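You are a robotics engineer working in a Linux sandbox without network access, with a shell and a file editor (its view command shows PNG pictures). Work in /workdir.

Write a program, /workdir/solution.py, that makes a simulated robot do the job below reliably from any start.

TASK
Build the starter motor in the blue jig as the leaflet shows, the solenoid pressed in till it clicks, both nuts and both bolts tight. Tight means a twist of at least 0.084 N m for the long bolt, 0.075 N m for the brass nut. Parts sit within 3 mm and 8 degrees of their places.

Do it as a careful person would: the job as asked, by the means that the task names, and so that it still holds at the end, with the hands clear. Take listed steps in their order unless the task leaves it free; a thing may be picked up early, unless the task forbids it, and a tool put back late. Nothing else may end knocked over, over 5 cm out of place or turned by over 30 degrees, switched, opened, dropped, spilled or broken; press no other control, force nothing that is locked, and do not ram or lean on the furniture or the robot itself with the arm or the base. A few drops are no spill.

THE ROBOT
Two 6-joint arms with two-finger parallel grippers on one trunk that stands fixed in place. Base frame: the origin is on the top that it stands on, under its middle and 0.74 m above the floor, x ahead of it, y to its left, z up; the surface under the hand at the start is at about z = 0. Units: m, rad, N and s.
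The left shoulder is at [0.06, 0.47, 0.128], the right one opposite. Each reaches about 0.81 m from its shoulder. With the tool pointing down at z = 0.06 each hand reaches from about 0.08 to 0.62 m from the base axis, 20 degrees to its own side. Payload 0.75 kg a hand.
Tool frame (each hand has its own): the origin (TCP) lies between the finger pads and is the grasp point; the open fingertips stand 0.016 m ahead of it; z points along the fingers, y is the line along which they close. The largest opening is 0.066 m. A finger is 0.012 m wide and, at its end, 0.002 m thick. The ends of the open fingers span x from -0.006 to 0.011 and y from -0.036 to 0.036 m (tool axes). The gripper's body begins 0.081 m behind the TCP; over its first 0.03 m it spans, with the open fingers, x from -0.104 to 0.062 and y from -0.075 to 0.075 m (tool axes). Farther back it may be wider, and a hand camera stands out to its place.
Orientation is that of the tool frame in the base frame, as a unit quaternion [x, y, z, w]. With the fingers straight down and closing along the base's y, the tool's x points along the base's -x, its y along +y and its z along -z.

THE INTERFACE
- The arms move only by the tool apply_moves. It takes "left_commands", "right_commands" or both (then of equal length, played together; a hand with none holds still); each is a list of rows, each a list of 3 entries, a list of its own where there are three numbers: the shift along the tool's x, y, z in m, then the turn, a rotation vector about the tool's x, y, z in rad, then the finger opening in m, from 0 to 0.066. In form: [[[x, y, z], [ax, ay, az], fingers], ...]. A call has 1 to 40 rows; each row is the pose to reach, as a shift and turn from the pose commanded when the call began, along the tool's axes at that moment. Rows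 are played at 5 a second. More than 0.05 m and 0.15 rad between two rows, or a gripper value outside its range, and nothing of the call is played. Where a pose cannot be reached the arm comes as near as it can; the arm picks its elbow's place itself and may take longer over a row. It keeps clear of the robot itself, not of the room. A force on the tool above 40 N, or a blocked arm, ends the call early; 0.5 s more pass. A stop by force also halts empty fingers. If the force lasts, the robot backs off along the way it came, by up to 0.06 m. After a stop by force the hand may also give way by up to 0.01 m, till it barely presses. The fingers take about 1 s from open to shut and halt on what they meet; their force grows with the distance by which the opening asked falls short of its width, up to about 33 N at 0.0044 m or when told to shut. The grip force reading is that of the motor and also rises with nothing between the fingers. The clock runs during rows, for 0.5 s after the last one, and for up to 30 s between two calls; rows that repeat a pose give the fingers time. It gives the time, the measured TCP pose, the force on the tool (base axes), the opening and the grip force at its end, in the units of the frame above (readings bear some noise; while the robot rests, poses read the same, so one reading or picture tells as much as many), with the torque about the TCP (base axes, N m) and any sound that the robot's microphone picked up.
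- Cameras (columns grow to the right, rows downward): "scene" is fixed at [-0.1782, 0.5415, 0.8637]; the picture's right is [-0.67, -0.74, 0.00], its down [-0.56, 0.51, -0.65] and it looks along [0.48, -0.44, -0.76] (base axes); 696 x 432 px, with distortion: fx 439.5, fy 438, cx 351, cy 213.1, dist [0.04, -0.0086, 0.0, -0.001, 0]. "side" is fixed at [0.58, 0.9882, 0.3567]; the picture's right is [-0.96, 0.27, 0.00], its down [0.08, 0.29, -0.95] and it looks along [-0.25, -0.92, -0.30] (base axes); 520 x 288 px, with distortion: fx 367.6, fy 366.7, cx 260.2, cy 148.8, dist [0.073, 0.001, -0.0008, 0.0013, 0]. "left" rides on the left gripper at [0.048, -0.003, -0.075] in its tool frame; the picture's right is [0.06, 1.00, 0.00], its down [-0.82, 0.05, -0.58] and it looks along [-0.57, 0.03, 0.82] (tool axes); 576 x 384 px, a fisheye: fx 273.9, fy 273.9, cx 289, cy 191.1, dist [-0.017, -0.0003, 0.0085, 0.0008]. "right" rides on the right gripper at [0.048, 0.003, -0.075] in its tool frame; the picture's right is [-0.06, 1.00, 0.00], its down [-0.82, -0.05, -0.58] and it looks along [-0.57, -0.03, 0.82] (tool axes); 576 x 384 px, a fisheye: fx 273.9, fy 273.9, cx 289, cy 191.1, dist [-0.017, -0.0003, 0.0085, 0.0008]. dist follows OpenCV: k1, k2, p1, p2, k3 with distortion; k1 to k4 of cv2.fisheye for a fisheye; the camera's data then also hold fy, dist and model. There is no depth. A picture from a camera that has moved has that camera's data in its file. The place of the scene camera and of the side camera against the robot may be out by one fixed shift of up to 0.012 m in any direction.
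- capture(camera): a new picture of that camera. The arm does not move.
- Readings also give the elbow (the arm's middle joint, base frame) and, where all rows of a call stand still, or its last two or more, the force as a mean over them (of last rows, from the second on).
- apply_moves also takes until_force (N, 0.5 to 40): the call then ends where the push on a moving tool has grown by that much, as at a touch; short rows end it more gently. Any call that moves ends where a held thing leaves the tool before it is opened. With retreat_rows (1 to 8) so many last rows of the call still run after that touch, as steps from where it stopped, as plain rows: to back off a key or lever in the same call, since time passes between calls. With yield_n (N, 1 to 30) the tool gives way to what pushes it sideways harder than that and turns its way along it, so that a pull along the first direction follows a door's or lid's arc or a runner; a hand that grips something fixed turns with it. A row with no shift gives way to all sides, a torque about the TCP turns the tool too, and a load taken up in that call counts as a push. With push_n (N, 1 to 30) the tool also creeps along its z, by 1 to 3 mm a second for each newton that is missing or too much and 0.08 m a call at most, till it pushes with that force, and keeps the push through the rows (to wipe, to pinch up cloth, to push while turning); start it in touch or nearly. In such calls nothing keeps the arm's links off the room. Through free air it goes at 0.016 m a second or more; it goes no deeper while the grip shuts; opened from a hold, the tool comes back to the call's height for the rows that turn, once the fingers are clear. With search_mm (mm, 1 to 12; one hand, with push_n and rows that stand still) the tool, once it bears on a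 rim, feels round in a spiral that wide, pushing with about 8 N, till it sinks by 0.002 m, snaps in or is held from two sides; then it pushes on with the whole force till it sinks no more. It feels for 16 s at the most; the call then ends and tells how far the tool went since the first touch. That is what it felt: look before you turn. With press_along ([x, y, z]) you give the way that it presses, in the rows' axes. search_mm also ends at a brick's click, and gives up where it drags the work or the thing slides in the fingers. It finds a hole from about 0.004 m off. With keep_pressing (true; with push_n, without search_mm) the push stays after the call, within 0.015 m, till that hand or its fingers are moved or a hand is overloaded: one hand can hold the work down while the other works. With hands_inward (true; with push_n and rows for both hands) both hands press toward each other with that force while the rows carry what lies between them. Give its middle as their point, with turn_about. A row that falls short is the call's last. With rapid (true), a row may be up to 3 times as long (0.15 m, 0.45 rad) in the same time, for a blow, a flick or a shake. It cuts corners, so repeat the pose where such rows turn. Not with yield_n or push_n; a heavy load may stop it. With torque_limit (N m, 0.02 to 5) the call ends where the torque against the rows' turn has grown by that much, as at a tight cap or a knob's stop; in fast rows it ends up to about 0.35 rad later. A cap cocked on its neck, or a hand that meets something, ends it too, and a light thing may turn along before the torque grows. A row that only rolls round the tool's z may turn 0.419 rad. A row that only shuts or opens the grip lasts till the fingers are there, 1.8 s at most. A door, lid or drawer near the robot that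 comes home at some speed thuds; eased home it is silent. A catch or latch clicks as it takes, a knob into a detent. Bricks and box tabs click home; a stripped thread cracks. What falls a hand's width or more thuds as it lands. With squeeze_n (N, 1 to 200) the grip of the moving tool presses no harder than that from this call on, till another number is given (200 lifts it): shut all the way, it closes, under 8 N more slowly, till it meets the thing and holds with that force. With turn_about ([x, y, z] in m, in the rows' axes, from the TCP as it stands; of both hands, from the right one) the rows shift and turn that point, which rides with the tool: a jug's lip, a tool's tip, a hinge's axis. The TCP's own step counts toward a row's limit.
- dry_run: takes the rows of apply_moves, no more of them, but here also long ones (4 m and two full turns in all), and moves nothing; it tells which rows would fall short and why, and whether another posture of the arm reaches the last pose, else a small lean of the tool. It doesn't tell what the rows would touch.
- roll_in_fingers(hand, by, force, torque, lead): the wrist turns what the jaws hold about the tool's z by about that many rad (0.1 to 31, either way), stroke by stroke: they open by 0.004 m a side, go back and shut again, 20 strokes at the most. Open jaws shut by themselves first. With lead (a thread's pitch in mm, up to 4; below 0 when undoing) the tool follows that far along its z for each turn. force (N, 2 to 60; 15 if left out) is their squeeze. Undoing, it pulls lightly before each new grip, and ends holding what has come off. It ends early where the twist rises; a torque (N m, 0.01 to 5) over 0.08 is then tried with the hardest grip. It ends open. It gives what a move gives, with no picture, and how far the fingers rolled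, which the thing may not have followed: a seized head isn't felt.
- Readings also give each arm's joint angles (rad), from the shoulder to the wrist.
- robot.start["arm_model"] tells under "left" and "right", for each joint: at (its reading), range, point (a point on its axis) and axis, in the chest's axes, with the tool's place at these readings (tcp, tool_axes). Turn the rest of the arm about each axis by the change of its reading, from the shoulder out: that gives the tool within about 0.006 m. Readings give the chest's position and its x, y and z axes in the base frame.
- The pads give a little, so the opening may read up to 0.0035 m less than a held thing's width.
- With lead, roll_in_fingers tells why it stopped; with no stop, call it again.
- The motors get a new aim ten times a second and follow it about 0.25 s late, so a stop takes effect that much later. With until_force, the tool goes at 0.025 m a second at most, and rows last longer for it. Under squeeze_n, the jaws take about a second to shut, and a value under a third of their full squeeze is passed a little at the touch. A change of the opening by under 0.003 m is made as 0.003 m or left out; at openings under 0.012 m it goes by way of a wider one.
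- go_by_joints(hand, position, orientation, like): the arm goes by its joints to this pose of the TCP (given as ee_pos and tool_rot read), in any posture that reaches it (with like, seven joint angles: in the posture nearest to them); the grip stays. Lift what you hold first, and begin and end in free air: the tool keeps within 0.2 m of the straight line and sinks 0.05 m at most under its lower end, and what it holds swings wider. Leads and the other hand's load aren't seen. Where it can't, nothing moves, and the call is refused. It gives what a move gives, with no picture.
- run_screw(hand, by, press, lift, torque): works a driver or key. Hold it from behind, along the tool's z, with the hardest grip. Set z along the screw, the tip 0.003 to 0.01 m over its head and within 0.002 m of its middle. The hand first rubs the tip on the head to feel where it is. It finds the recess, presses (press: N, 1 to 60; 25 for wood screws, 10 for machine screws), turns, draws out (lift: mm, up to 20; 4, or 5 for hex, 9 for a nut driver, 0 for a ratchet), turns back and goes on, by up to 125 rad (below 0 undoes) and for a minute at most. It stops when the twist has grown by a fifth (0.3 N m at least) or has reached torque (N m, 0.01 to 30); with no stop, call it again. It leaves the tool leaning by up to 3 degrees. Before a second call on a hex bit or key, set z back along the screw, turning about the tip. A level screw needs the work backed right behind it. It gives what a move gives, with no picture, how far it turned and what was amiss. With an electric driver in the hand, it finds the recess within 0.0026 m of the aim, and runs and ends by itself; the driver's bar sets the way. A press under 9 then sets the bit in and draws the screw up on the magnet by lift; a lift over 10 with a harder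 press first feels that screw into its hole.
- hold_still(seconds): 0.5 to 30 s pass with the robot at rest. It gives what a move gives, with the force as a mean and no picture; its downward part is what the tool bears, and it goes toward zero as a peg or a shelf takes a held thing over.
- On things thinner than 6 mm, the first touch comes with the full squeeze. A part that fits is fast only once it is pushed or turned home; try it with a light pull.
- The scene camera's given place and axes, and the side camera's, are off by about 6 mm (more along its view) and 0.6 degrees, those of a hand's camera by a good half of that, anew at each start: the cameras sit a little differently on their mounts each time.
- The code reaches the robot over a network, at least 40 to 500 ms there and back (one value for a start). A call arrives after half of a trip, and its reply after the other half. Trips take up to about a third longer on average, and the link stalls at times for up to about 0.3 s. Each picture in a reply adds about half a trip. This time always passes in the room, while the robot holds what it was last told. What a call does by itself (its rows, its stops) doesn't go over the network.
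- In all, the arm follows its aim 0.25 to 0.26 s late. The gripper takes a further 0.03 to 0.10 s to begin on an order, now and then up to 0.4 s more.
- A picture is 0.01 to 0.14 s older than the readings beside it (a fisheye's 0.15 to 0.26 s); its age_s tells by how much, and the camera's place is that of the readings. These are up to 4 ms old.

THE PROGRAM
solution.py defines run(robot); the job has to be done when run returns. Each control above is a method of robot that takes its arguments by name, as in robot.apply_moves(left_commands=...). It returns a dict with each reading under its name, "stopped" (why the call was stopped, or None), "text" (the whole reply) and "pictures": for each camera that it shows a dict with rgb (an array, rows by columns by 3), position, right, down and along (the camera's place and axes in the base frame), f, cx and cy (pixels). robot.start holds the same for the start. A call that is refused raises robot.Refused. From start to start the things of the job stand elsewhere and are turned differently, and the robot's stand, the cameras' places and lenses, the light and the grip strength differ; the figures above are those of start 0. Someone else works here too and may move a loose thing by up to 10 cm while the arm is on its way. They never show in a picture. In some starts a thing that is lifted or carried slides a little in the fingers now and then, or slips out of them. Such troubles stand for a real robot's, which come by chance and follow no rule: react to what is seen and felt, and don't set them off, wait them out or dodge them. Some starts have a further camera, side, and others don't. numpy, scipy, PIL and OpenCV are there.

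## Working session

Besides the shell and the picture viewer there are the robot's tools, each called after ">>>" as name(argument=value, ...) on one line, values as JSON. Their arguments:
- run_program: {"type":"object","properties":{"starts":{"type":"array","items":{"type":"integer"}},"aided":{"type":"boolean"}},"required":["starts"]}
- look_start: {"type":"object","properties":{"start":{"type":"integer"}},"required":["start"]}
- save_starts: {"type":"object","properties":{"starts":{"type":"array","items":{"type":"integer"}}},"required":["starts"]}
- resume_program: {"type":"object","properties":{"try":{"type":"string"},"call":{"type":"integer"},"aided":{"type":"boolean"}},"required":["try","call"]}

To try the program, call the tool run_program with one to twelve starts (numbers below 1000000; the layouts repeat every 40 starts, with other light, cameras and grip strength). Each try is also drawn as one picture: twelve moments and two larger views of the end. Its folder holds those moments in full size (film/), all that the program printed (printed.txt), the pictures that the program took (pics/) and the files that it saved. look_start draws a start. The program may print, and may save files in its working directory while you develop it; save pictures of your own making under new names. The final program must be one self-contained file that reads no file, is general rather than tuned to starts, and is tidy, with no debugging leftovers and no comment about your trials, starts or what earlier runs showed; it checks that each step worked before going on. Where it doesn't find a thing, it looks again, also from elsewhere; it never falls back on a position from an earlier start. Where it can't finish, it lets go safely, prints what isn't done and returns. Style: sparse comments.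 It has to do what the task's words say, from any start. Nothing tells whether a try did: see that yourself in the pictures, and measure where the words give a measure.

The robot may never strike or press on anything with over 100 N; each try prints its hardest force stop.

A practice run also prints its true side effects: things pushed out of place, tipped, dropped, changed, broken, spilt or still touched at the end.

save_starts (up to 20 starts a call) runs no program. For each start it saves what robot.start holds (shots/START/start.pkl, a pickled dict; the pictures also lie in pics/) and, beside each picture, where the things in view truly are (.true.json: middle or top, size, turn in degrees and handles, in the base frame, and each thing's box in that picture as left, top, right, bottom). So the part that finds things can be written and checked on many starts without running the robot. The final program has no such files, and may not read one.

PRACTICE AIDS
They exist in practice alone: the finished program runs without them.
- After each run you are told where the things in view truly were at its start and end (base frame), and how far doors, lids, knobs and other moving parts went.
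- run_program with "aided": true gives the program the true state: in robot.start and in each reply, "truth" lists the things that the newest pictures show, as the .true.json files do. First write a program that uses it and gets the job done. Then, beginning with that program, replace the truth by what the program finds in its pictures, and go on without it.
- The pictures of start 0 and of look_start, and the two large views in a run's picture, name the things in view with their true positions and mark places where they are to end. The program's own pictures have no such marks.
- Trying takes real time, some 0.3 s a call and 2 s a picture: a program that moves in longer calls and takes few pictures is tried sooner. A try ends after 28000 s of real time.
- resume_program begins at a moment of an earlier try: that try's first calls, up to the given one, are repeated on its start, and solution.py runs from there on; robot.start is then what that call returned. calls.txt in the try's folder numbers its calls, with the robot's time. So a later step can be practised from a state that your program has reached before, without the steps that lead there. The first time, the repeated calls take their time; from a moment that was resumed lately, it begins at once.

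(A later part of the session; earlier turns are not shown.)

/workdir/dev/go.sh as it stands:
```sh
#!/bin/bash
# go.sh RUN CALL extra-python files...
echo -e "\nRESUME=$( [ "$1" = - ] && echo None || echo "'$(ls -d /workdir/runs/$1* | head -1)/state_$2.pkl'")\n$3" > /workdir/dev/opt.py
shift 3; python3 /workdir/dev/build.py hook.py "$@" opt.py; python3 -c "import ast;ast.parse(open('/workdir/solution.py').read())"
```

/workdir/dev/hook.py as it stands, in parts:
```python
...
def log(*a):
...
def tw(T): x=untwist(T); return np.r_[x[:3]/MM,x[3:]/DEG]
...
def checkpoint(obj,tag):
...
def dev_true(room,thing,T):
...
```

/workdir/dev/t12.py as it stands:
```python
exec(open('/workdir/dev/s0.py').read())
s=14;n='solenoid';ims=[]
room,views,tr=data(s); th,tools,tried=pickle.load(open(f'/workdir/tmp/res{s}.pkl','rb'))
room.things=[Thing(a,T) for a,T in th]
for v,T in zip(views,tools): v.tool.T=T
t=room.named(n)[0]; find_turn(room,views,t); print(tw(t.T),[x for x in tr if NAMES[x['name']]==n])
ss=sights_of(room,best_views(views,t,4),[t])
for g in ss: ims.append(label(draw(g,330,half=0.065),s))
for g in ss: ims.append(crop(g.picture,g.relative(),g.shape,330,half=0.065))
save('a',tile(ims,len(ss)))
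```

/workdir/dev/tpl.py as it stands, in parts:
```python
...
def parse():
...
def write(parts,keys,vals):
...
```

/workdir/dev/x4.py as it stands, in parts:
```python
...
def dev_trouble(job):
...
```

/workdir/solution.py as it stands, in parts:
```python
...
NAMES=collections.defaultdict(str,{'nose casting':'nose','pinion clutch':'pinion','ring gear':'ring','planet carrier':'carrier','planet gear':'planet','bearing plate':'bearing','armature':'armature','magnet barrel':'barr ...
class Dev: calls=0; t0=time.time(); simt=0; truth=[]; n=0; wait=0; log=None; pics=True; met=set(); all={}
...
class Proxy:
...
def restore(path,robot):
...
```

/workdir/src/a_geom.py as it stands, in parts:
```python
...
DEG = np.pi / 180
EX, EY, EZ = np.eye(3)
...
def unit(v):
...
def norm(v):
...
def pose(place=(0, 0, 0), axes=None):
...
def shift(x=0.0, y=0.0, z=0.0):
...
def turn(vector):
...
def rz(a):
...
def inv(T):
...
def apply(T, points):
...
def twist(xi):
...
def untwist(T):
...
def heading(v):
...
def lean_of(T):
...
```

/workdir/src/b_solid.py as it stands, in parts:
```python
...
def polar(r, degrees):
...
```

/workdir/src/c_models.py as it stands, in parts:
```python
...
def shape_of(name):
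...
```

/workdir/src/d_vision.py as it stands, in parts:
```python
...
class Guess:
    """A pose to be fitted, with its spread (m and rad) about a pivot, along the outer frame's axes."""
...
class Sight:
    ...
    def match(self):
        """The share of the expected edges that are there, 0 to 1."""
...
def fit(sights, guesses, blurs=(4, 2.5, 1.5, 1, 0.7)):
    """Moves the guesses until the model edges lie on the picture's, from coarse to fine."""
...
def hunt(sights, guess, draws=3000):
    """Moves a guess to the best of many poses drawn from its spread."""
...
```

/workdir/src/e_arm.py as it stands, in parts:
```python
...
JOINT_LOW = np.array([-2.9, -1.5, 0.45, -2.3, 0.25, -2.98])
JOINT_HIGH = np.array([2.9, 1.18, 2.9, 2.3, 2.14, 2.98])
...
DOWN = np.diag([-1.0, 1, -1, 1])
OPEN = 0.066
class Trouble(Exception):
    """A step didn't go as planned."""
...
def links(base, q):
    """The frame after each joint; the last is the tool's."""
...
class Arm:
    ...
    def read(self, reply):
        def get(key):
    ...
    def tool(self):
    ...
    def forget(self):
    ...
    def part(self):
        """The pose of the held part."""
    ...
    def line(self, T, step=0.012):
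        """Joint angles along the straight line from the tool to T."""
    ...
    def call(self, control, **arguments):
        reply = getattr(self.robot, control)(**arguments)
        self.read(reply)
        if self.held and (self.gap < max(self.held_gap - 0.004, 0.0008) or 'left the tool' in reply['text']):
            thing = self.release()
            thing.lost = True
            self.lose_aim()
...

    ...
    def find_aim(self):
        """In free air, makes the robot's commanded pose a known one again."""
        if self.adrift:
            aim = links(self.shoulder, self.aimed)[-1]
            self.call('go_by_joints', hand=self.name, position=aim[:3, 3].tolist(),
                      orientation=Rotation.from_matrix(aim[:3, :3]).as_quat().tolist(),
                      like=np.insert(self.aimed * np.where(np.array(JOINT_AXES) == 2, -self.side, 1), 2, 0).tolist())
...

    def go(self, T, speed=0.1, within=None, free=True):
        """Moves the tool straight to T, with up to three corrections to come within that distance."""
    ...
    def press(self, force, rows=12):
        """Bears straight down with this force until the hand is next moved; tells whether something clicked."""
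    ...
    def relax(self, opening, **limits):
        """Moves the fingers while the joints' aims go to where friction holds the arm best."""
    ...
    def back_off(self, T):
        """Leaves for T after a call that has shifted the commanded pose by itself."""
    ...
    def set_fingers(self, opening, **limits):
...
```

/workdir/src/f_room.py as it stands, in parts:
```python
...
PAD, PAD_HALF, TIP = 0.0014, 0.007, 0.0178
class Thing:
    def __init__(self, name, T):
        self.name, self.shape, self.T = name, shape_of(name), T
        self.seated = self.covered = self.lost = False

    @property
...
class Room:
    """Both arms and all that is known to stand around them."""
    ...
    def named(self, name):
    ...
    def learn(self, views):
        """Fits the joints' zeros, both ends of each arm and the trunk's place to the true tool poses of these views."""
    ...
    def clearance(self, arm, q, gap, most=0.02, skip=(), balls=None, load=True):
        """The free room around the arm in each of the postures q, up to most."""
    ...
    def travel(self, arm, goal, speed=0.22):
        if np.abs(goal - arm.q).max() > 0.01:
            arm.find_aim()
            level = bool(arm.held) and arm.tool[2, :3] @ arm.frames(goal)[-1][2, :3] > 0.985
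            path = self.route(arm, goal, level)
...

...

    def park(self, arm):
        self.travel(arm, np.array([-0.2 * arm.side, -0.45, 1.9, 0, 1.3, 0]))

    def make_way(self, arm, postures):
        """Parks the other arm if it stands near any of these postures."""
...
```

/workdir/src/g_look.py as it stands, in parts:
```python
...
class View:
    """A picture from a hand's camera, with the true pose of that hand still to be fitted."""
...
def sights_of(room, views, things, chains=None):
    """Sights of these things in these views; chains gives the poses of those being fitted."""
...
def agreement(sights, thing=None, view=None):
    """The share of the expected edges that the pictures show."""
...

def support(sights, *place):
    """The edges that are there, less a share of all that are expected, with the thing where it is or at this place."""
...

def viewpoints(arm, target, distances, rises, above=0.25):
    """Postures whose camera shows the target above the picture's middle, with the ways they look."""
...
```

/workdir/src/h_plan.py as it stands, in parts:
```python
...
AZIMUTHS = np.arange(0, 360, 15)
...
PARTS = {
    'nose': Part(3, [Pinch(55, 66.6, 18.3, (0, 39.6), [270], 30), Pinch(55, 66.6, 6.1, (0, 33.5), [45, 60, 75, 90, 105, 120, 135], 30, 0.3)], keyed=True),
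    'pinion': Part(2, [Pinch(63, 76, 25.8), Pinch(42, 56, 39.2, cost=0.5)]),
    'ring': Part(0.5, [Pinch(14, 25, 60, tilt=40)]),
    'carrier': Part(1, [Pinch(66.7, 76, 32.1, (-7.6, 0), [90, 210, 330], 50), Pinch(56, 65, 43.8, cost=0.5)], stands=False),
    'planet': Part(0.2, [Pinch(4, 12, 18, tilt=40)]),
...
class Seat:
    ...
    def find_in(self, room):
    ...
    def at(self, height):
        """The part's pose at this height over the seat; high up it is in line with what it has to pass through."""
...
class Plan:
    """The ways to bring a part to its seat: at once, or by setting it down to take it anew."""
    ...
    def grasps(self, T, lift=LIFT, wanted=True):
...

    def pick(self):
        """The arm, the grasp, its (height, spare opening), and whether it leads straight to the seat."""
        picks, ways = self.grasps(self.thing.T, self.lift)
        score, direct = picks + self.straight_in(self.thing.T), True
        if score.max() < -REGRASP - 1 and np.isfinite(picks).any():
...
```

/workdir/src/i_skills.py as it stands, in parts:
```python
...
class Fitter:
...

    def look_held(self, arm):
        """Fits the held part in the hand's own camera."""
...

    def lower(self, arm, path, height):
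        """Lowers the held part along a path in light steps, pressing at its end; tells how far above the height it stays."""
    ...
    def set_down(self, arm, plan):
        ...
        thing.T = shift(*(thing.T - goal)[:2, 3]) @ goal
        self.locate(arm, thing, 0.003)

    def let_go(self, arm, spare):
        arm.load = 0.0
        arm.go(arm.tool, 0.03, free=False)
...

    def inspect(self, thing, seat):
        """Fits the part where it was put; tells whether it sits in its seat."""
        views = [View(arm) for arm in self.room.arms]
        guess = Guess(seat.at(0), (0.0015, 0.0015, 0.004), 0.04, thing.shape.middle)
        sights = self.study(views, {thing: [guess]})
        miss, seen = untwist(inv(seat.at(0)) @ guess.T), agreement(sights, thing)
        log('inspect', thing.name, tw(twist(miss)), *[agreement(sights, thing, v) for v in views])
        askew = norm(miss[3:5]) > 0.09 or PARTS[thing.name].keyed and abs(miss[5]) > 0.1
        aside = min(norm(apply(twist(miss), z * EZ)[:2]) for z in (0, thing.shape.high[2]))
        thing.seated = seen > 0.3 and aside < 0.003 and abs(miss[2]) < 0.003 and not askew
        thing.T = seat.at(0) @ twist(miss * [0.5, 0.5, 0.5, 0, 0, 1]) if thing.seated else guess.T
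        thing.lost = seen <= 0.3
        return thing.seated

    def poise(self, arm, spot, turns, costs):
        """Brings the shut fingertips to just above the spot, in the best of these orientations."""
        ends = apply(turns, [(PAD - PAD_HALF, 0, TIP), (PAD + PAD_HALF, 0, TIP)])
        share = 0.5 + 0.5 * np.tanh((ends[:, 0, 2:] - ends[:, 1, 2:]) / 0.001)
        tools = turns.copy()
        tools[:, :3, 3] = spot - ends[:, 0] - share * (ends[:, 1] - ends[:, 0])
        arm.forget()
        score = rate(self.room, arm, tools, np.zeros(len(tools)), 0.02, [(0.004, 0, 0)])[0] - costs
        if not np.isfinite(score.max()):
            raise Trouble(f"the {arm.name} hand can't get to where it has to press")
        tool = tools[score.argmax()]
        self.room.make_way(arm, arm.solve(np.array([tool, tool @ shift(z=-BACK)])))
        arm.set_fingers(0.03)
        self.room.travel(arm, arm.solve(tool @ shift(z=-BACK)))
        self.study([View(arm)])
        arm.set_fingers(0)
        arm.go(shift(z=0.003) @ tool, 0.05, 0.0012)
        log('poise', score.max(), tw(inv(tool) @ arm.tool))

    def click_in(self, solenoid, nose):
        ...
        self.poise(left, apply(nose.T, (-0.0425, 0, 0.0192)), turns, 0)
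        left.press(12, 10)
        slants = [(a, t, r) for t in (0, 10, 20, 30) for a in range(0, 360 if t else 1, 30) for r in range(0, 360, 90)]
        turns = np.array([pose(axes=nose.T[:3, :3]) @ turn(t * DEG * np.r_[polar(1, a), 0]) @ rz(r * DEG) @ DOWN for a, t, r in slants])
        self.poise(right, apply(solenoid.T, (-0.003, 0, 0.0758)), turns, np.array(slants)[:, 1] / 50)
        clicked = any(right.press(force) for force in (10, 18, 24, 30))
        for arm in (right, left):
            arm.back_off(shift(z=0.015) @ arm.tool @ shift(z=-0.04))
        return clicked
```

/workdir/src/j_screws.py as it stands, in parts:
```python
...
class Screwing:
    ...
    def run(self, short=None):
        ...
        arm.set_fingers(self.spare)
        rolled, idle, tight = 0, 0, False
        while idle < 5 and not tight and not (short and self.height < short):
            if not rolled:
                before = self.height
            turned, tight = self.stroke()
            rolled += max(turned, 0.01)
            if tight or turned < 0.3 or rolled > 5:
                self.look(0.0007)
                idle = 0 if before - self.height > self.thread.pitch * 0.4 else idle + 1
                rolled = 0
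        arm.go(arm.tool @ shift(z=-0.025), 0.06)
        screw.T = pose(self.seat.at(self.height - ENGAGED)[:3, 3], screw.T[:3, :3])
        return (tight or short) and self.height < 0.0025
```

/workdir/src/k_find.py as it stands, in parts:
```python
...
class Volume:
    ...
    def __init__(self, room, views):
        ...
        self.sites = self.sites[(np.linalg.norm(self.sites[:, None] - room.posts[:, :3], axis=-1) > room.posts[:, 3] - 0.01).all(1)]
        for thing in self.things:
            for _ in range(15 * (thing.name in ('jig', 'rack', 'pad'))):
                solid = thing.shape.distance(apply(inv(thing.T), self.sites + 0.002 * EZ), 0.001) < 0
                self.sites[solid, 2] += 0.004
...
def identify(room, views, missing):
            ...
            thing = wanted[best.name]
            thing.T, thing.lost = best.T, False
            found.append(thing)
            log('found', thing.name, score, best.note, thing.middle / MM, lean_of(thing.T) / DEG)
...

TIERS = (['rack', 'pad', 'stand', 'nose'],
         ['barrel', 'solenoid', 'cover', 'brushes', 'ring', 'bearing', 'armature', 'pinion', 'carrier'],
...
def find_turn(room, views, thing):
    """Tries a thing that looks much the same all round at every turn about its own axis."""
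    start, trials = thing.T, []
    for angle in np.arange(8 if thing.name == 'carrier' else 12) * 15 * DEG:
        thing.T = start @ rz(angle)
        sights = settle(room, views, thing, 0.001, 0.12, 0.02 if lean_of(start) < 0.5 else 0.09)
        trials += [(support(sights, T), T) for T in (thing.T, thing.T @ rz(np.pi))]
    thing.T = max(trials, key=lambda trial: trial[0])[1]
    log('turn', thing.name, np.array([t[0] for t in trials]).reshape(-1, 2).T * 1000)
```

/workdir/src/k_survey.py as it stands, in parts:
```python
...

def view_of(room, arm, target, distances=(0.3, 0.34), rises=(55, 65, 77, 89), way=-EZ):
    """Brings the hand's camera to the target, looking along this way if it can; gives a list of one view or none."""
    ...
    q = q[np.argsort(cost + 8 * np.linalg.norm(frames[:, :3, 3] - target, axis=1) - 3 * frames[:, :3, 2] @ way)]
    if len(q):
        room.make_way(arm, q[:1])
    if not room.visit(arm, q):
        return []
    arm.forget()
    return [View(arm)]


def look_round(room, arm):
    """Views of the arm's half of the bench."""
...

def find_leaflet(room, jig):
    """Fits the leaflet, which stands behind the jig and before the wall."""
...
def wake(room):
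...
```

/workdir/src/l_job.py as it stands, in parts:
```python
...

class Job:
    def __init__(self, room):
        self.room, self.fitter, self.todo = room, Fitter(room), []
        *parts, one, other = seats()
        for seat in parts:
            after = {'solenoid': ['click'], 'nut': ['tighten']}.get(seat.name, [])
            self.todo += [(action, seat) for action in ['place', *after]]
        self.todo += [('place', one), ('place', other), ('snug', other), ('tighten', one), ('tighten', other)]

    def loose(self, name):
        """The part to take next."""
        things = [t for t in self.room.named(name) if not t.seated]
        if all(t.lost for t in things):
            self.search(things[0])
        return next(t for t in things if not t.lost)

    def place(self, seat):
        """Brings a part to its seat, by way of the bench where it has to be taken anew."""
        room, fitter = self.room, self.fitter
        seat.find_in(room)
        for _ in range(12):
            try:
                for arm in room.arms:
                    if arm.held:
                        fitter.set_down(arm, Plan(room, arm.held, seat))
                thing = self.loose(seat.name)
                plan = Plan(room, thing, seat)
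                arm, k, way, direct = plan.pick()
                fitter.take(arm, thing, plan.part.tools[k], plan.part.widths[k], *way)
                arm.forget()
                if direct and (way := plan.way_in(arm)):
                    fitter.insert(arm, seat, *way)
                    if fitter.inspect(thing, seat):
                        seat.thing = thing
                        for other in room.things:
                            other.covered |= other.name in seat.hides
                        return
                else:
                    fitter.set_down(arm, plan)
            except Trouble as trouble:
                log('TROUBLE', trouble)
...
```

View /workdir/tmp/a.png

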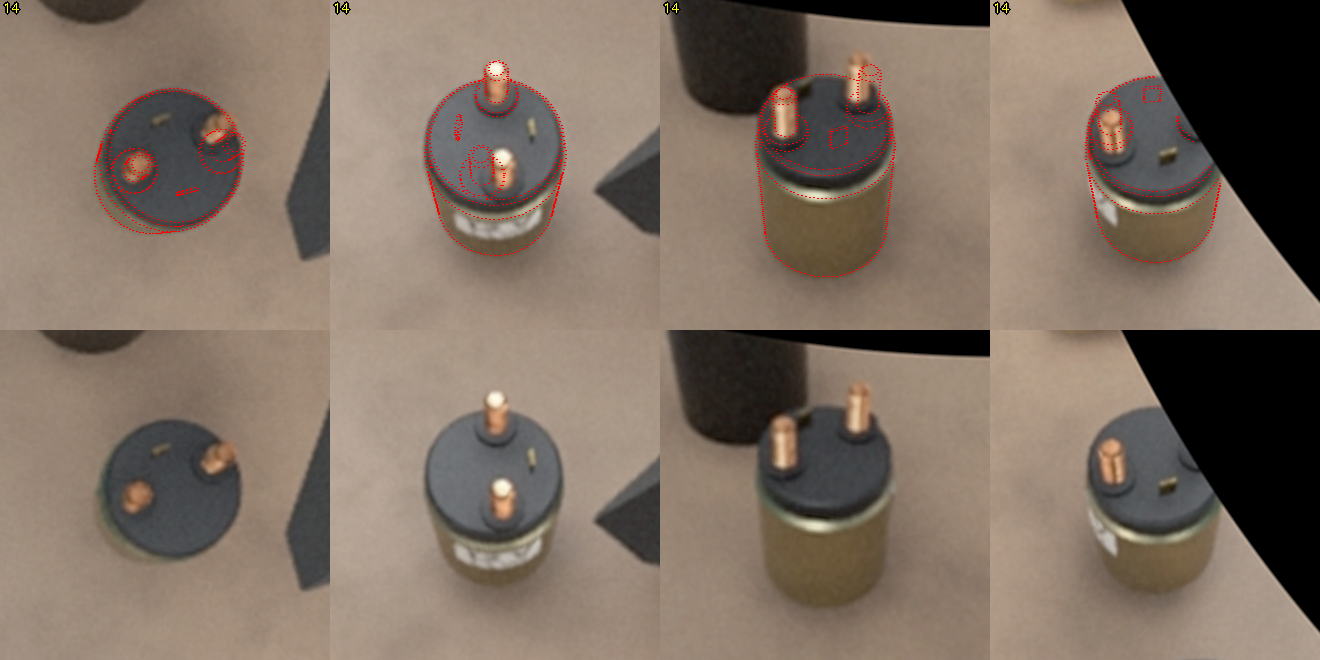

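```bash
cd /workdir; cat > dev/ed.py <<'E'
class Ed:
    def __init__(s,n): s.p='/workdir/src/'+n; s.s=open(s.p).read()
    def __enter__(s): return s
    def __exit__(s,t,*a):
        if t is None: open(s.p,'w').write(s.s)
    def rep(s,a,b,n=1):
        assert s.s.count(a)==n,(s.s.count(a),a)
        s.s=s.s.replace(a,b)
    def span(s,a,b,new):
        i=s.s.index(a); j=s.s.index(b,i+1) if b else len(s.s)
        s.s=s.s[:i]+new+s.s[j:]
E
python3 - <<'E'
exec(open('/workdir/dev/ed.py').read())
with Ed('g_look.py') as e:
    e.span('def support(','def viewpoints(','''def support(sights):
    """The edges that are there, less a share of all that are expected."""
    return sum(s.trust * (s.match() - 0.3) * len(s.k) / (s.k[-1] + 1) for s in sights if len(s.k) >= 8)


''')
with Ed('k_find.py') as e:
    e.span('    start, trials = thing.T, []',None,'''    start, trials = thing.T, []
    for angle in np.arange(8 if thing.name == 'carrier' else 24) * 15 * DEG:
        thing.T = start @ rz(angle)
        trials.append((support(settle(room, views, thing, 0.001, 0.12, 0.02 if lean_of(start) < 0.5 else 0.09)), thing.T))
    thing.T = max(trials, key=lambda trial: trial[0])[1]
    log('turn', thing.name, (np.array([t[0] for t in trials]) * 1000).astype(int))
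''')
    e.rep('''            thing.T, thing.lost = best.T, False
''','''            thing.T, thing.lost, thing.examined = best.T, False, False
''')
with Ed('f_room.py') as e:
    e.rep('''    def __init__(self, name, T):
        self.name, self.shape, self.T = name, shape_of(name), T
        self.seated = self.covered = self.lost = False
''','''    def __init__(self, name, T, lost=False):
        self.name, self.shape, self.T, self.lost = name, shape_of(name), T, lost
        self.seated = self.covered = self.examined = False
''')
    e.rep('''    def park(self, arm):
''','''    def rise(self, arm):
        """Lifts a low hand straight up or back, where it has room for that."""
        for T in (shift(z=0.1) @ arm.tool, shift(z=0.05) @ arm.tool @ shift(z=-0.05), arm.tool @ shift(z=-0.06)):
            with contextlib.suppress(Trouble):
                if arm.tool[2, 3] > 0.18 or self.clearance(arm, arm.line(T)[1:], arm.gap, 0.005).min() > 0.002 and arm.go(T):
                    return

    def park(self, arm):
''')
    e.rep('''        for thing in self.things:
            shape, middle = thing.shape, thing.middle
''','''        for thing in self.things:
            shape, middle = thing.shape, thing.middle
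''')
with Ed('k_survey.py') as e:
    e.span('def look_round(','def find_leaflet(','''def look_round(room, arm, way=-EZ):
    """Views of the arm's half of the bench."""
    targets = [(0.1, 0.2), (0.18, 0.08), (0.3, 0.12), (0.43, 0.07), (0.46, 0.2), (0.58, 0.27), (0.58, 0.44), (0.45, 0.54),
               (0.42, 0.37), (0.3, 0.54), (0.28, 0.4), (0.27, 0.26), (0.14, 0.31)]
    views = [view for x, y in targets for view in view_of(room, arm, np.array([x, y * arm.side, 0]), way=way)]
    room.park(arm)
    return views


def nearest_view(room, target, **wishes):
    """A view from the hand on the target's side or, failing that, from the other one."""
    for arm in sorted(room.arms, key=lambda arm: -arm.side * target[1]):
        if not arm.held and (views := view_of(room, arm, target, **wishes)):
            return views
    return []


''')
    e.rep('''    if len(q):
        room.make_way(arm, q[:1])
''','''    if len(q):
        room.make_way(arm, q[:1])
    if arm.opening < OPEN:
        room.rise(arm)
        arm.set_fingers(OPEN)
''')
    e.s=e.s.rstrip('\n')+'''


def survey(room, names):
    """Finds these things, looking over the bench again from another side while any is missing."""
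    views = wake(room)
    room.things += [Thing(name, shift(0.3), lost=True) for name in names]
    for way in (-EZ, unit((-0.3, 0.6, -1))):
        for arm in room.arms:
            views += look_round(room, arm, way * (1, arm.side, 1))
        recognise(room, views)
        room.learn(views)
        if not any(t.lost for t in room.things):
            break
    for thing in room.things:
        if thing.name in TURNED and not thing.lost:
            find_turn(room, views, thing)
    room.floor = 0.0


def search(room, thing):
    """Looks for a lost thing round its last place, then farther off, then all over the bench."""
    views, last = [], np.clip(thing.middle, (0.12, -0.55, 0), (0.6, 0.55, 0))
    for arm in room.arms:
        room.rise(arm)
    for radius, count in ((0.07, 3), (0.16, 6), (None, 0)):
        for angle in range(count):
            views += nearest_view(room, last + (*polar(radius, 360 * angle / count), 0))
        for arm in room.arms * (not count):
            views += look_round(room, arm)
        with contextlib.suppress(Trouble):
            recognise(room, views)
        if not thing.lost:
            return


def examine(room, thing):
    """Looks at a part from close by, from two sides, unless it plainly stands as it was found."""
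    plain = lean_of(thing.T) < 0.1 and not PARTS[thing.name].keyed and thing.name not in TURNED
    if thing.examined or plain:
        return
    views, axis = [], heading(thing.T[:3, 2] if lean_of(thing.T) > 0.5 else -thing.middle)
    for angle in (-50, 50):
        way = -unit((*polar(1, axis / DEG + angle), 1.3))
        views += nearest_view(room, thing.middle, distances=(0.19, 0.23), rises=(45, 55, 70), way=way)
    if views:
        before = thing.T
        adjust(room, views)
        if thing.name in TURNED:
            find_turn(room, views, thing)
        seen = agreement(settle(room, views, thing, 0.001, 0.03))
        log('examine', thing.name, len(views), tw(inv(before) @ thing.T), seen, lean_of(thing.T) / DEG)
        if seen < 0.3:
            thing.T, thing.lost = before, True
            raise Trouble(f"the {thing.name} isn't where it was")
    thing.examined = True
'''
with Ed('k_find.py') as e:
    e.rep('''TIERS = (''','''TURNED = ('carrier', 'solenoid', 'cover')
TIERS = (''')
with Ed('e_arm.py') as e:
    e.rep('''        reply = getattr(self.robot, control)(**arguments)
''','''        try:
            reply = getattr(self.robot, control)(**arguments)
        except self.robot.Refused as refusal:
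            raise Trouble(f'a move was refused: {refusal}') from None
''')
    e.rep('''            aim = links(self.shoulder, self.aimed)[-1]
            self.call('go_by_joints', hand=self.name, position=aim[:3, 3].tolist(),
''','''            self.aimed = np.clip(self.aimed, JOINT_LOW, JOINT_HIGH)
            aim = links(self.shoulder, self.aimed)[-1]
            self.call('go_by_joints', hand=self.name, position=aim[:3, 3].tolist(),
''')
with Ed('f_room.py') as e:
    e.rep('''            arm.find_aim()
            level =''','''            if arm.adrift and self.clearance(arm, arm.q, arm.gap, 0.01)[0] > 0.008:
                with contextlib.suppress(Trouble):
                    arm.find_aim()
            level =''')
with Ed('h_plan.py') as e:
    e.rep('''    def pick(self):
        """The arm, the grasp, its (height, spare opening), and whether it leads straight to the seat."""
        picks, ways = self.grasps(self.thing.T, self.lift)
''','''    def pick(self, failed):
        """The arm, the grasp, its (height, spare opening), and whether it leads straight to the seat."""
        picks, ways = self.grasps(self.thing.T, self.lift)
        for arm, (azimuth, kind) in failed:
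            picks[self.room.arms.index(arm)] -= 0.1
            picks[self.room.arms.index(arm), np.arange(azimuth - 2, azimuth + 3) % len(AZIMUTHS), kind] -= 0.4
''')
with Ed('i_skills.py') as e:
    e.span('    def look_held(','    def lower(','''    def fit_grip(self, view, doubt, grip):
        """Fits the held part in the hand's own camera; gives its support there and the grip."""
        thing, swing = view.arm.held, 0.015 + 0.012 * view.arm.load
        guess = Guess(grip, (0.0015 * doubt, 0.0006, 0.0015 * doubt), (0.01, min(swing * doubt, 0.25), 0.03 * doubt), apply(inv(grip), (PAD, 0, 0.01)))
        sights = sights_of(self.room, [view], [thing], {thing: [view.tool, guess]})
        for _ in range(1 + (doubt > 1)):
            hunt(sights, guess)
        fit(sights, [guess], (2.5, 2, 1.5, 1, 0.7))
        return agreement(sights), guess.T

    def follow_slide(self, view):
        """Takes up a new grip where the part has plainly slid in the fingers; gives the best fit near the grip."""
        arm = view.arm
        (near, grip), (far, slid) = (self.fit_grip(view, doubt, arm.grip) for doubt in (1, 4))
        log('held', arm.held.name, tw(inv(arm.grip) @ grip), near, far, tw(inv(arm.grip) @ slid) if far > near + 0.03 else '')
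        if far > near + 0.08:
            arm.grip = grip = slid
        return grip

    def look_held(self, arm):
        arm.grip = self.follow_slide(View(arm))

    def look_over(self, arm, seat, around=False):
        """Fits the held part against the work, from two sides or, if asked or if those don't do, from three."""
        watcher, thing = self.room.other(arm), arm.held
        views = [View(arm), View(watcher)]
        self.follow_slide(views[0])
        while True:
            if around:
                self.watch(arm, arm.foot, [arm.q], np.cross((watcher.tool @ watcher.mount)[:3, 2], EZ), True)
                views.append(View(watcher))
            grip = Guess(arm.grip, 0.001, 0.03, apply(inv(arm.grip), (PAD, 0, 0.01)))
            sights = self.study(views, {thing: [views[0].tool, grip]}, seat.socket)
            log('over', thing.name, tw(inv(arm.grip) @ grip.T), *[agreement(sights, thing, v) for v in views], dev_true(self.room, thing, arm.tool @ grip.T))
            arm.grip = grip.T
            if around or np.linalg.eigvalsh(views[0].tool.spread[:3, :3])[-1] < 0.0015 ** 2:
                return
            around = True

''')
    e.rep('''        self.locate(arm, thing, 0.003)

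''','''        self.locate(arm, thing, 0.003)
        thing.examined = True

''')
    e.span('    def inspect(','    def poise(','''    def inspect(self, thing, seat):
        """Fits the part where it was put, or askew above that; tells whether it sits in its seat."""
        views, fits = [View(arm) for arm in self.room.arms], []
        guess = Guess(seat.at(0), (0.0015, 0.0015, 0.004), 0.04, thing.shape.middle)
        sights = self.study(views, {thing: [guess]})
        seen, thing.T = agreement(sights, thing), guess.T
        for height in (0.006, 0.015, 0.03) * (seen < 0.45):
            higher = Thing(thing.name, seat.at(height))
            thing.lost, sights = True, settle(self.room, views, higher, 0.003, 0.2, 0.15)
            fits.append((credit(sights), higher.T))
        better, T = max(fits, key=lambda entry: entry[0], default=(0, None))
        if better > max(seen + 0.12, 0.4):
            seen, thing.T = better, T
        miss = untwist(inv(seat.at(0)) @ thing.T)
        log('inspect', thing.name, tw(twist(miss)), seen, better)
        askew = norm(miss[3:5]) > 0.09 or PARTS[thing.name].keyed and abs(miss[5]) > 0.1
        aside = min(norm(apply(twist(miss), z * EZ)[:2]) for z in (0, thing.shape.high[2]))
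        thing.lost, thing.examined = seen < 0.27, True
        thing.seated = not thing.lost and aside < 0.003 and abs(miss[2]) < 0.003 and not askew
        if thing.seated:
            thing.T = seat.at(0) @ twist(miss * [0.5, 0.5, 0.5, 0, 0, 1])
        return thing.seated

    def look_into(self, thing, seat):
        """Looks from two sides whether a part that got lost over its seat has fallen into it."""
        target = seat.at(0.01)[:3, 3] + thing.shape.middle[2] * EZ
        for arm in self.room.arms:
            view_of(self.room, arm, target, (0.2, 0.25), (45, 60), unit((0, -arm.side, -1.2)))
        last = thing.T
        if not self.inspect(thing, seat) and thing.lost:
            thing.T = last

''')
with Ed('j_screws.py') as e:
    e.span('        rolled, idle, tight = 0, 0, False',None,'''        rolled, idle, tight = 0, 0, False
        try:
            while idle < 5 and not tight and not (short and self.height < short):
                if not rolled:
                    before = self.height
                turned, tight = self.stroke()
                rolled += max(turned, 0.01)
                if tight or turned < 0.3 or rolled > 5:
                    self.look(0.0007)
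                    idle = 0 if before - self.height > self.thread.pitch * 0.4 else idle + 1
                    rolled = 0
        finally:
            if arm.opening < self.spare:
                arm.relax(self.spare, squeeze_n=200)
            arm.go(arm.tool @ shift(z=-0.025), 0.06)
            screw.T = pose(self.seat.at(self.height - ENGAGED)[:3, 3], screw.T[:3, :3])
        return (tight or short) and abs(self.height) < 0.0025
''')
with Ed('l_job.py') as e:
    e.span('class Job:',None,'''class Job:
    def __init__(self, robot):
        self.room, self.todo = Room(robot), []
        self.fitter = Fitter(self.room)
        *parts, one, other = seats()
        for seat in parts:
            after = {'solenoid': ['click'], 'nut': ['tighten']}.get(seat.name, [])
            self.todo += [(action, seat) for action in ['place', *after]]
        self.todo += [('place', one), ('place', other), ('snug', other), ('tighten', one), ('tighten', other)]

    def work(self):
        if not self.room.things:
            survey(self.room, ['rack', 'pad', 'stand', *(seat.name for seat in seats())])
        while self.todo:
            action, seat = self.todo[0]
            checkpoint(self, action + ' ' + seat.name)
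            getattr(self, action)(seat)
            self.todo.pop(0)

    def loose(self, seat):
        """The part to take next; one that has got lost is looked for first."""
        things = [t for t in self.room.named(seat.name) if not t.seated]
        thing = min(things, key=lambda t: (not t.lost, norm(t.middle - seat.on.middle)))
        if thing.lost and norm((thing.middle - seat.at(0)[:3, 3])[:2]) < 0.04:
            self.fitter.look_into(thing, seat)
        if thing.lost:
            search(self.room, thing)
        if all(t.lost for t in things):
            raise Trouble(f"the {seat.name} wasn't found")
        return next(t for t in (thing, *things) if not t.lost)

    def carry(self, thing, seat, failed):
        """Takes a part to its seat or, where it has to be taken anew for that, to a free spot on the bench."""
        fitter = self.fitter
        examine(self.room, thing)
        plan = Plan(self.room, thing, seat)
        arm, k, way, direct = plan.pick(failed)
        failed.append((arm, k))
        fitter.take(arm, thing, plan.part.tools[k], plan.part.widths[k], *way)
        for _ in range(2 * direct):
            arm.forget()
            if way := plan.way_in(arm):
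                try:
                    fitter.insert(arm, seat, *way)
                    fitter.inspect(thing, seat)
                    return
                except Trouble as trouble:
                    log('TROUBLE in insert', trouble)
                    if not arm.held:
                        raise
                    fitter.withdraw(arm)
        fitter.set_down(arm, plan)
        failed.clear()

    def empty_hands(self, seat):
        for arm in self.room.arms:
            if arm.held:
                self.fitter.withdraw(arm)
                self.fitter.set_down(arm, Plan(self.room, arm.held, seat))

    def place(self, seat):
        seat.find_in(self.room)
        failed, reason = [], "it didn't stay there"
        for _ in range(12):
            try:
                self.empty_hands(seat)
                thing = self.loose(seat)
                if not thing.seated:
                    self.carry(thing, seat, failed)
                if thing.seated:
                    seat.thing = thing
                    for other in self.room.things:
                        other.covered |= other.name in seat.hides
                    return
            except Trouble as trouble:
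                reason = trouble
                log('TROUBLE', trouble)
                dev_trouble(self)
        raise Trouble(f"the {seat.name} couldn't be put in its place: {reason}")

    def click(self, seat):
        for _ in range(3):
            with contextlib.suppress(Trouble):
                if self.fitter.click_in(seat.thing, seat.on):
                    seat.thing.T = shift(z=seat.at(-0.0012)[2, 3] - seat.thing.T[2, 3]) @ seat.thing.T
                    return
        raise Trouble("the solenoid didn't click")

    def snug(self, seat):
        """Leaves a bolt just short of home, so that the cover stays level while the other one is tightened."""
        self.tighten(seat, 0.0018)

    def tighten(self, seat, short=None):
        """Runs a screw home; one whose thread hasn't caught is put on anew."""
        for _ in range(4):
            try:
                screwing = Screwing(self.fitter, seat)
                if screwing.run(short):
                    return
                if screwing.height > ENGAGED - 0.001:
                    seat.thing.seated = False
                    self.place(seat)
            except Trouble as trouble:
                log('TROUBLE', trouble)
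        raise Trouble(f"a {seat.name} didn't run home")

    def clear_away(self):
        """Sets down what is still held and takes both hands away."""
        for _ in range(2):
            with contextlib.suppress(Trouble):
                if self.todo:
                    self.empty_hands(self.todo[0][1])
        for arm in self.room.arms:
            with contextlib.suppress(Trouble):
                if arm.held:
                    self.fitter.lower(arm, lambda z, T=arm.part: shift(z=z - T[2, 3]) @ T, 0)
                    self.fitter.let_go(arm, 0.01)
                self.room.rise(arm)
            with contextlib.suppress(Trouble):
                self.room.park(arm)


def run(robot):
    job = Job(robot)
    try:
        job.work()
        print('The starter motor is built.')
    except Trouble as trouble:
        print(f'Stopped: {trouble}. Not done:', ', '.join(f'{action} {seat.name}' for action, seat in job.todo))
    finally:
        job.clear_away()
''')
with Ed('i_skills.py') as e:
    e.span("        left.press(12, 10)\n",None,'''        try:
            left.press(12, 10)
            slants = [(a, t, r) for t in (0, 10, 20, 30) for a in range(0, 360 if t else 1, 30) for r in range(0, 360, 90)]
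            turns = np.array([pose(axes=nose.T[:3, :3]) @ turn(t * DEG * np.r_[polar(1, a), 0]) @ rz(r * DEG) @ DOWN for a, t, r in slants])
            self.poise(right, apply(solenoid.T, (-0.003, 0, 0.0758)), turns, np.array(slants)[:, 1] / 50)
            clicked = any(right.press(force) for force in (10, 18, 24, 30))
            right.back_off(shift(z=0.015) @ right.tool @ shift(z=-0.04))
        finally:
            left.back_off(shift(z=0.015) @ left.tool @ shift(z=-0.04))
        return clicked
''')
E
cat dev/build.py; cd dev; python3 t12.py
```

```text
import glob,sys
files=sorted(glob.glob('/workdir/src/*.py'))+['/workdir/dev/'+a for a in sys.argv[1:]]
open('/workdir/solution.py','w').write(''.join(open(f).read() for f in files))
learn 8 [0.6 0.7 0.4 0.2 0.1 0.1] trunk [18.7  4.   0.1]
turn solenoid [37 30 29 31 53 53 53 53 51 48 30 36 39 39 37 31 40 67 68 71 71 38 37 35]
[ 379.4 -383.4    0.3   -0.1   -0.1  -79.3] [{'name': 'new solenoid', 'centre': [0.358, -0.388, 0.049], 'size': [0.053, 0.053, 0.097], 'yaw': -80.0, 'tilt': 0, 'foot_top_z': [0.0, 0.097]}]
```

```bash
cd /workdir; python3 - <<'E'
exec(open('/workdir/dev/ed.py').read())
with Ed('k_survey.py') as e:
    e.rep("shift(0.3), lost=True","shift(0.5), lost=True")
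    e.rep("def search(room, thing):","def search(room, thing, way):")
    e.rep("360 * angle / count), 0))","360 * angle / count), 0), way=way)")
    e.rep("            views += look_round(room, arm)\n        with","            views += look_round(room, arm, way * (1, arm.side, 1))\n        with")
    e.rep("for way in (-EZ, unit((-0.3, 0.6, -1))):","for way in WAYS_OF_LOOKING:")
    e.rep("def view_of(","WAYS_OF_LOOKING = (-EZ, unit((-0.3, 0.6, -1)))\n\n\ndef view_of(")
with Ed('l_job.py') as e:
    e.rep('''        if thing.lost:
            search(self.room, thing)
        if all(t.lost for t in things):
            raise Trouble(f"the {seat.name} wasn't found")
        return next(t for t in (thing, *things) if not t.lost)
''','''        for way in WAYS_OF_LOOKING:
            if thing.lost:
                search(self.room, thing, way)
        return thing
''')
    e.rep('''                thing = self.loose(seat)
''','''                thing = self.loose(seat)
                if thing.lost:
                    reason = "it wasn't found"
                    break
''')
E
cat > dev/x8.py <<'E'

RESUME=None; PRE=''; STOP=0; MAXTROUBLE=99; MAXTIME=3600; SKIP=True
import resource
class Halt(Exception): pass
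def dev_trouble(job):
    Dev.troubles=getattr(Dev,'troubles',0)+1
    if Dev.troubles>MAXTROUBLE or Dev.simt>MAXTIME: raise Halt()
def quiet(f):
    def g(*a,**k):
        was,Dev.pics=Dev.pics,False
        try: return f(*a,**k)
        finally: Dev.pics=was
    return g
survey,recognise,find_turn=quiet(survey),quiet(recognise),quiet(find_turn)
def work(job):
    if not job.room.things: survey(job.room,['rack','pad','stand',*(seat.name for seat in seats())])
    skipped=[]
    while len(job.todo)>STOP:
        action,seat=job.todo[0]; checkpoint(job,f'{action} {seat.name} rss {resource.getrusage(0).ru_maxrss//1000}')
        try: getattr(job,action)(seat)
        except Halt: raise
        except Exception as t:
            print('FAILED',action,seat.name,'at',Dev.calls,t); log('FAILED',action,seat.name,t)
            if not isinstance(t,Trouble): traceback.print_exc(file=sys.stdout)
            if not SKIP or seat.name in ('nose','carrier','solenoid','cover') and action=='place' or Dev.simt>MAXTIME: raise Trouble('dev')
            job.empty_hands(seat); skipped.append(seat)
            job.todo=[job.todo[0]]+[x for x in job.todo[1:] if x[1] is not seat or action!='place']
        job.todo.pop(0)
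        log('TRUTH',[(t['name'],t['centre'],t['yaw'],t['tilt']) for t in Dev.truth if NAMES[t['name']] in (seat.name,seat.socket.name)])
    checkpoint(job,'end')
def run(robot):
    robot=Proxy(robot)
    try:
        job=restore(RESUME,robot) if RESUME else Job(robot)
        room=job.room; exec(PRE)
        try: work(job); print('built',round(Dev.simt))
        except (Trouble,Halt) as t: print('stopped',t,round(Dev.simt),len(job.todo))
        if not STOP: job.clear_away()
    except Exception: traceback.print_exc(file=sys.stdout)
E
dev/go.sh - 0 '' x8.py; python3 -m pyflakes solution.py 2>&1 | head; df -h /workdir | tail -1; free -m; du -sh runs
python3 - <<'E'
import ast,builtins
src=open('/workdir/solution.py').read(); t=ast.parse(src)
defined=set(dir(builtins))
for n in ast.walk(t):
    if isinstance(n,(ast.FunctionDef,ast.ClassDef)): defined.add(n.name)
    elif isinstance(n,ast.Name) and isinstance(n.ctx,ast.Store): defined.add(n.id)
    elif isinstance(n,ast.arg): defined.add(n.arg)
    elif isinstance(n,ast.alias): defined.add((n.asname or n.name).split('.')[0])
    elif isinstance(n,ast.ExceptHandler) and n.name: defined.add(n.name)
print({n.id for n in ast.walk(t) if isinstance(n,ast.Name) and n.id not in defined})
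import collections
print([k for k,v in collections.Counter([n.name for n in t.body if isinstance(n,(ast.FunctionDef,ast.ClassDef))]+[x.id for n in t.body if isinstance(n,ast.Assign) for g in n.targets for x in ast.walk(g) if isinstance(x,ast.Name)]).items() if v>1])
E
```

```text
python3.13: No module named pyflakes
/dev/vda        252G  3.7G   78G   5% /
               total        used        free      shared  buff/cache   available
Mem:            3984         353        3372          13         487        3631
Swap:              0           0           0
1.9G	runs
set()
['fit', 'Room', 'recognise', 'find_turn', 'survey', 'run', 'Dev', 'RESUME']
```

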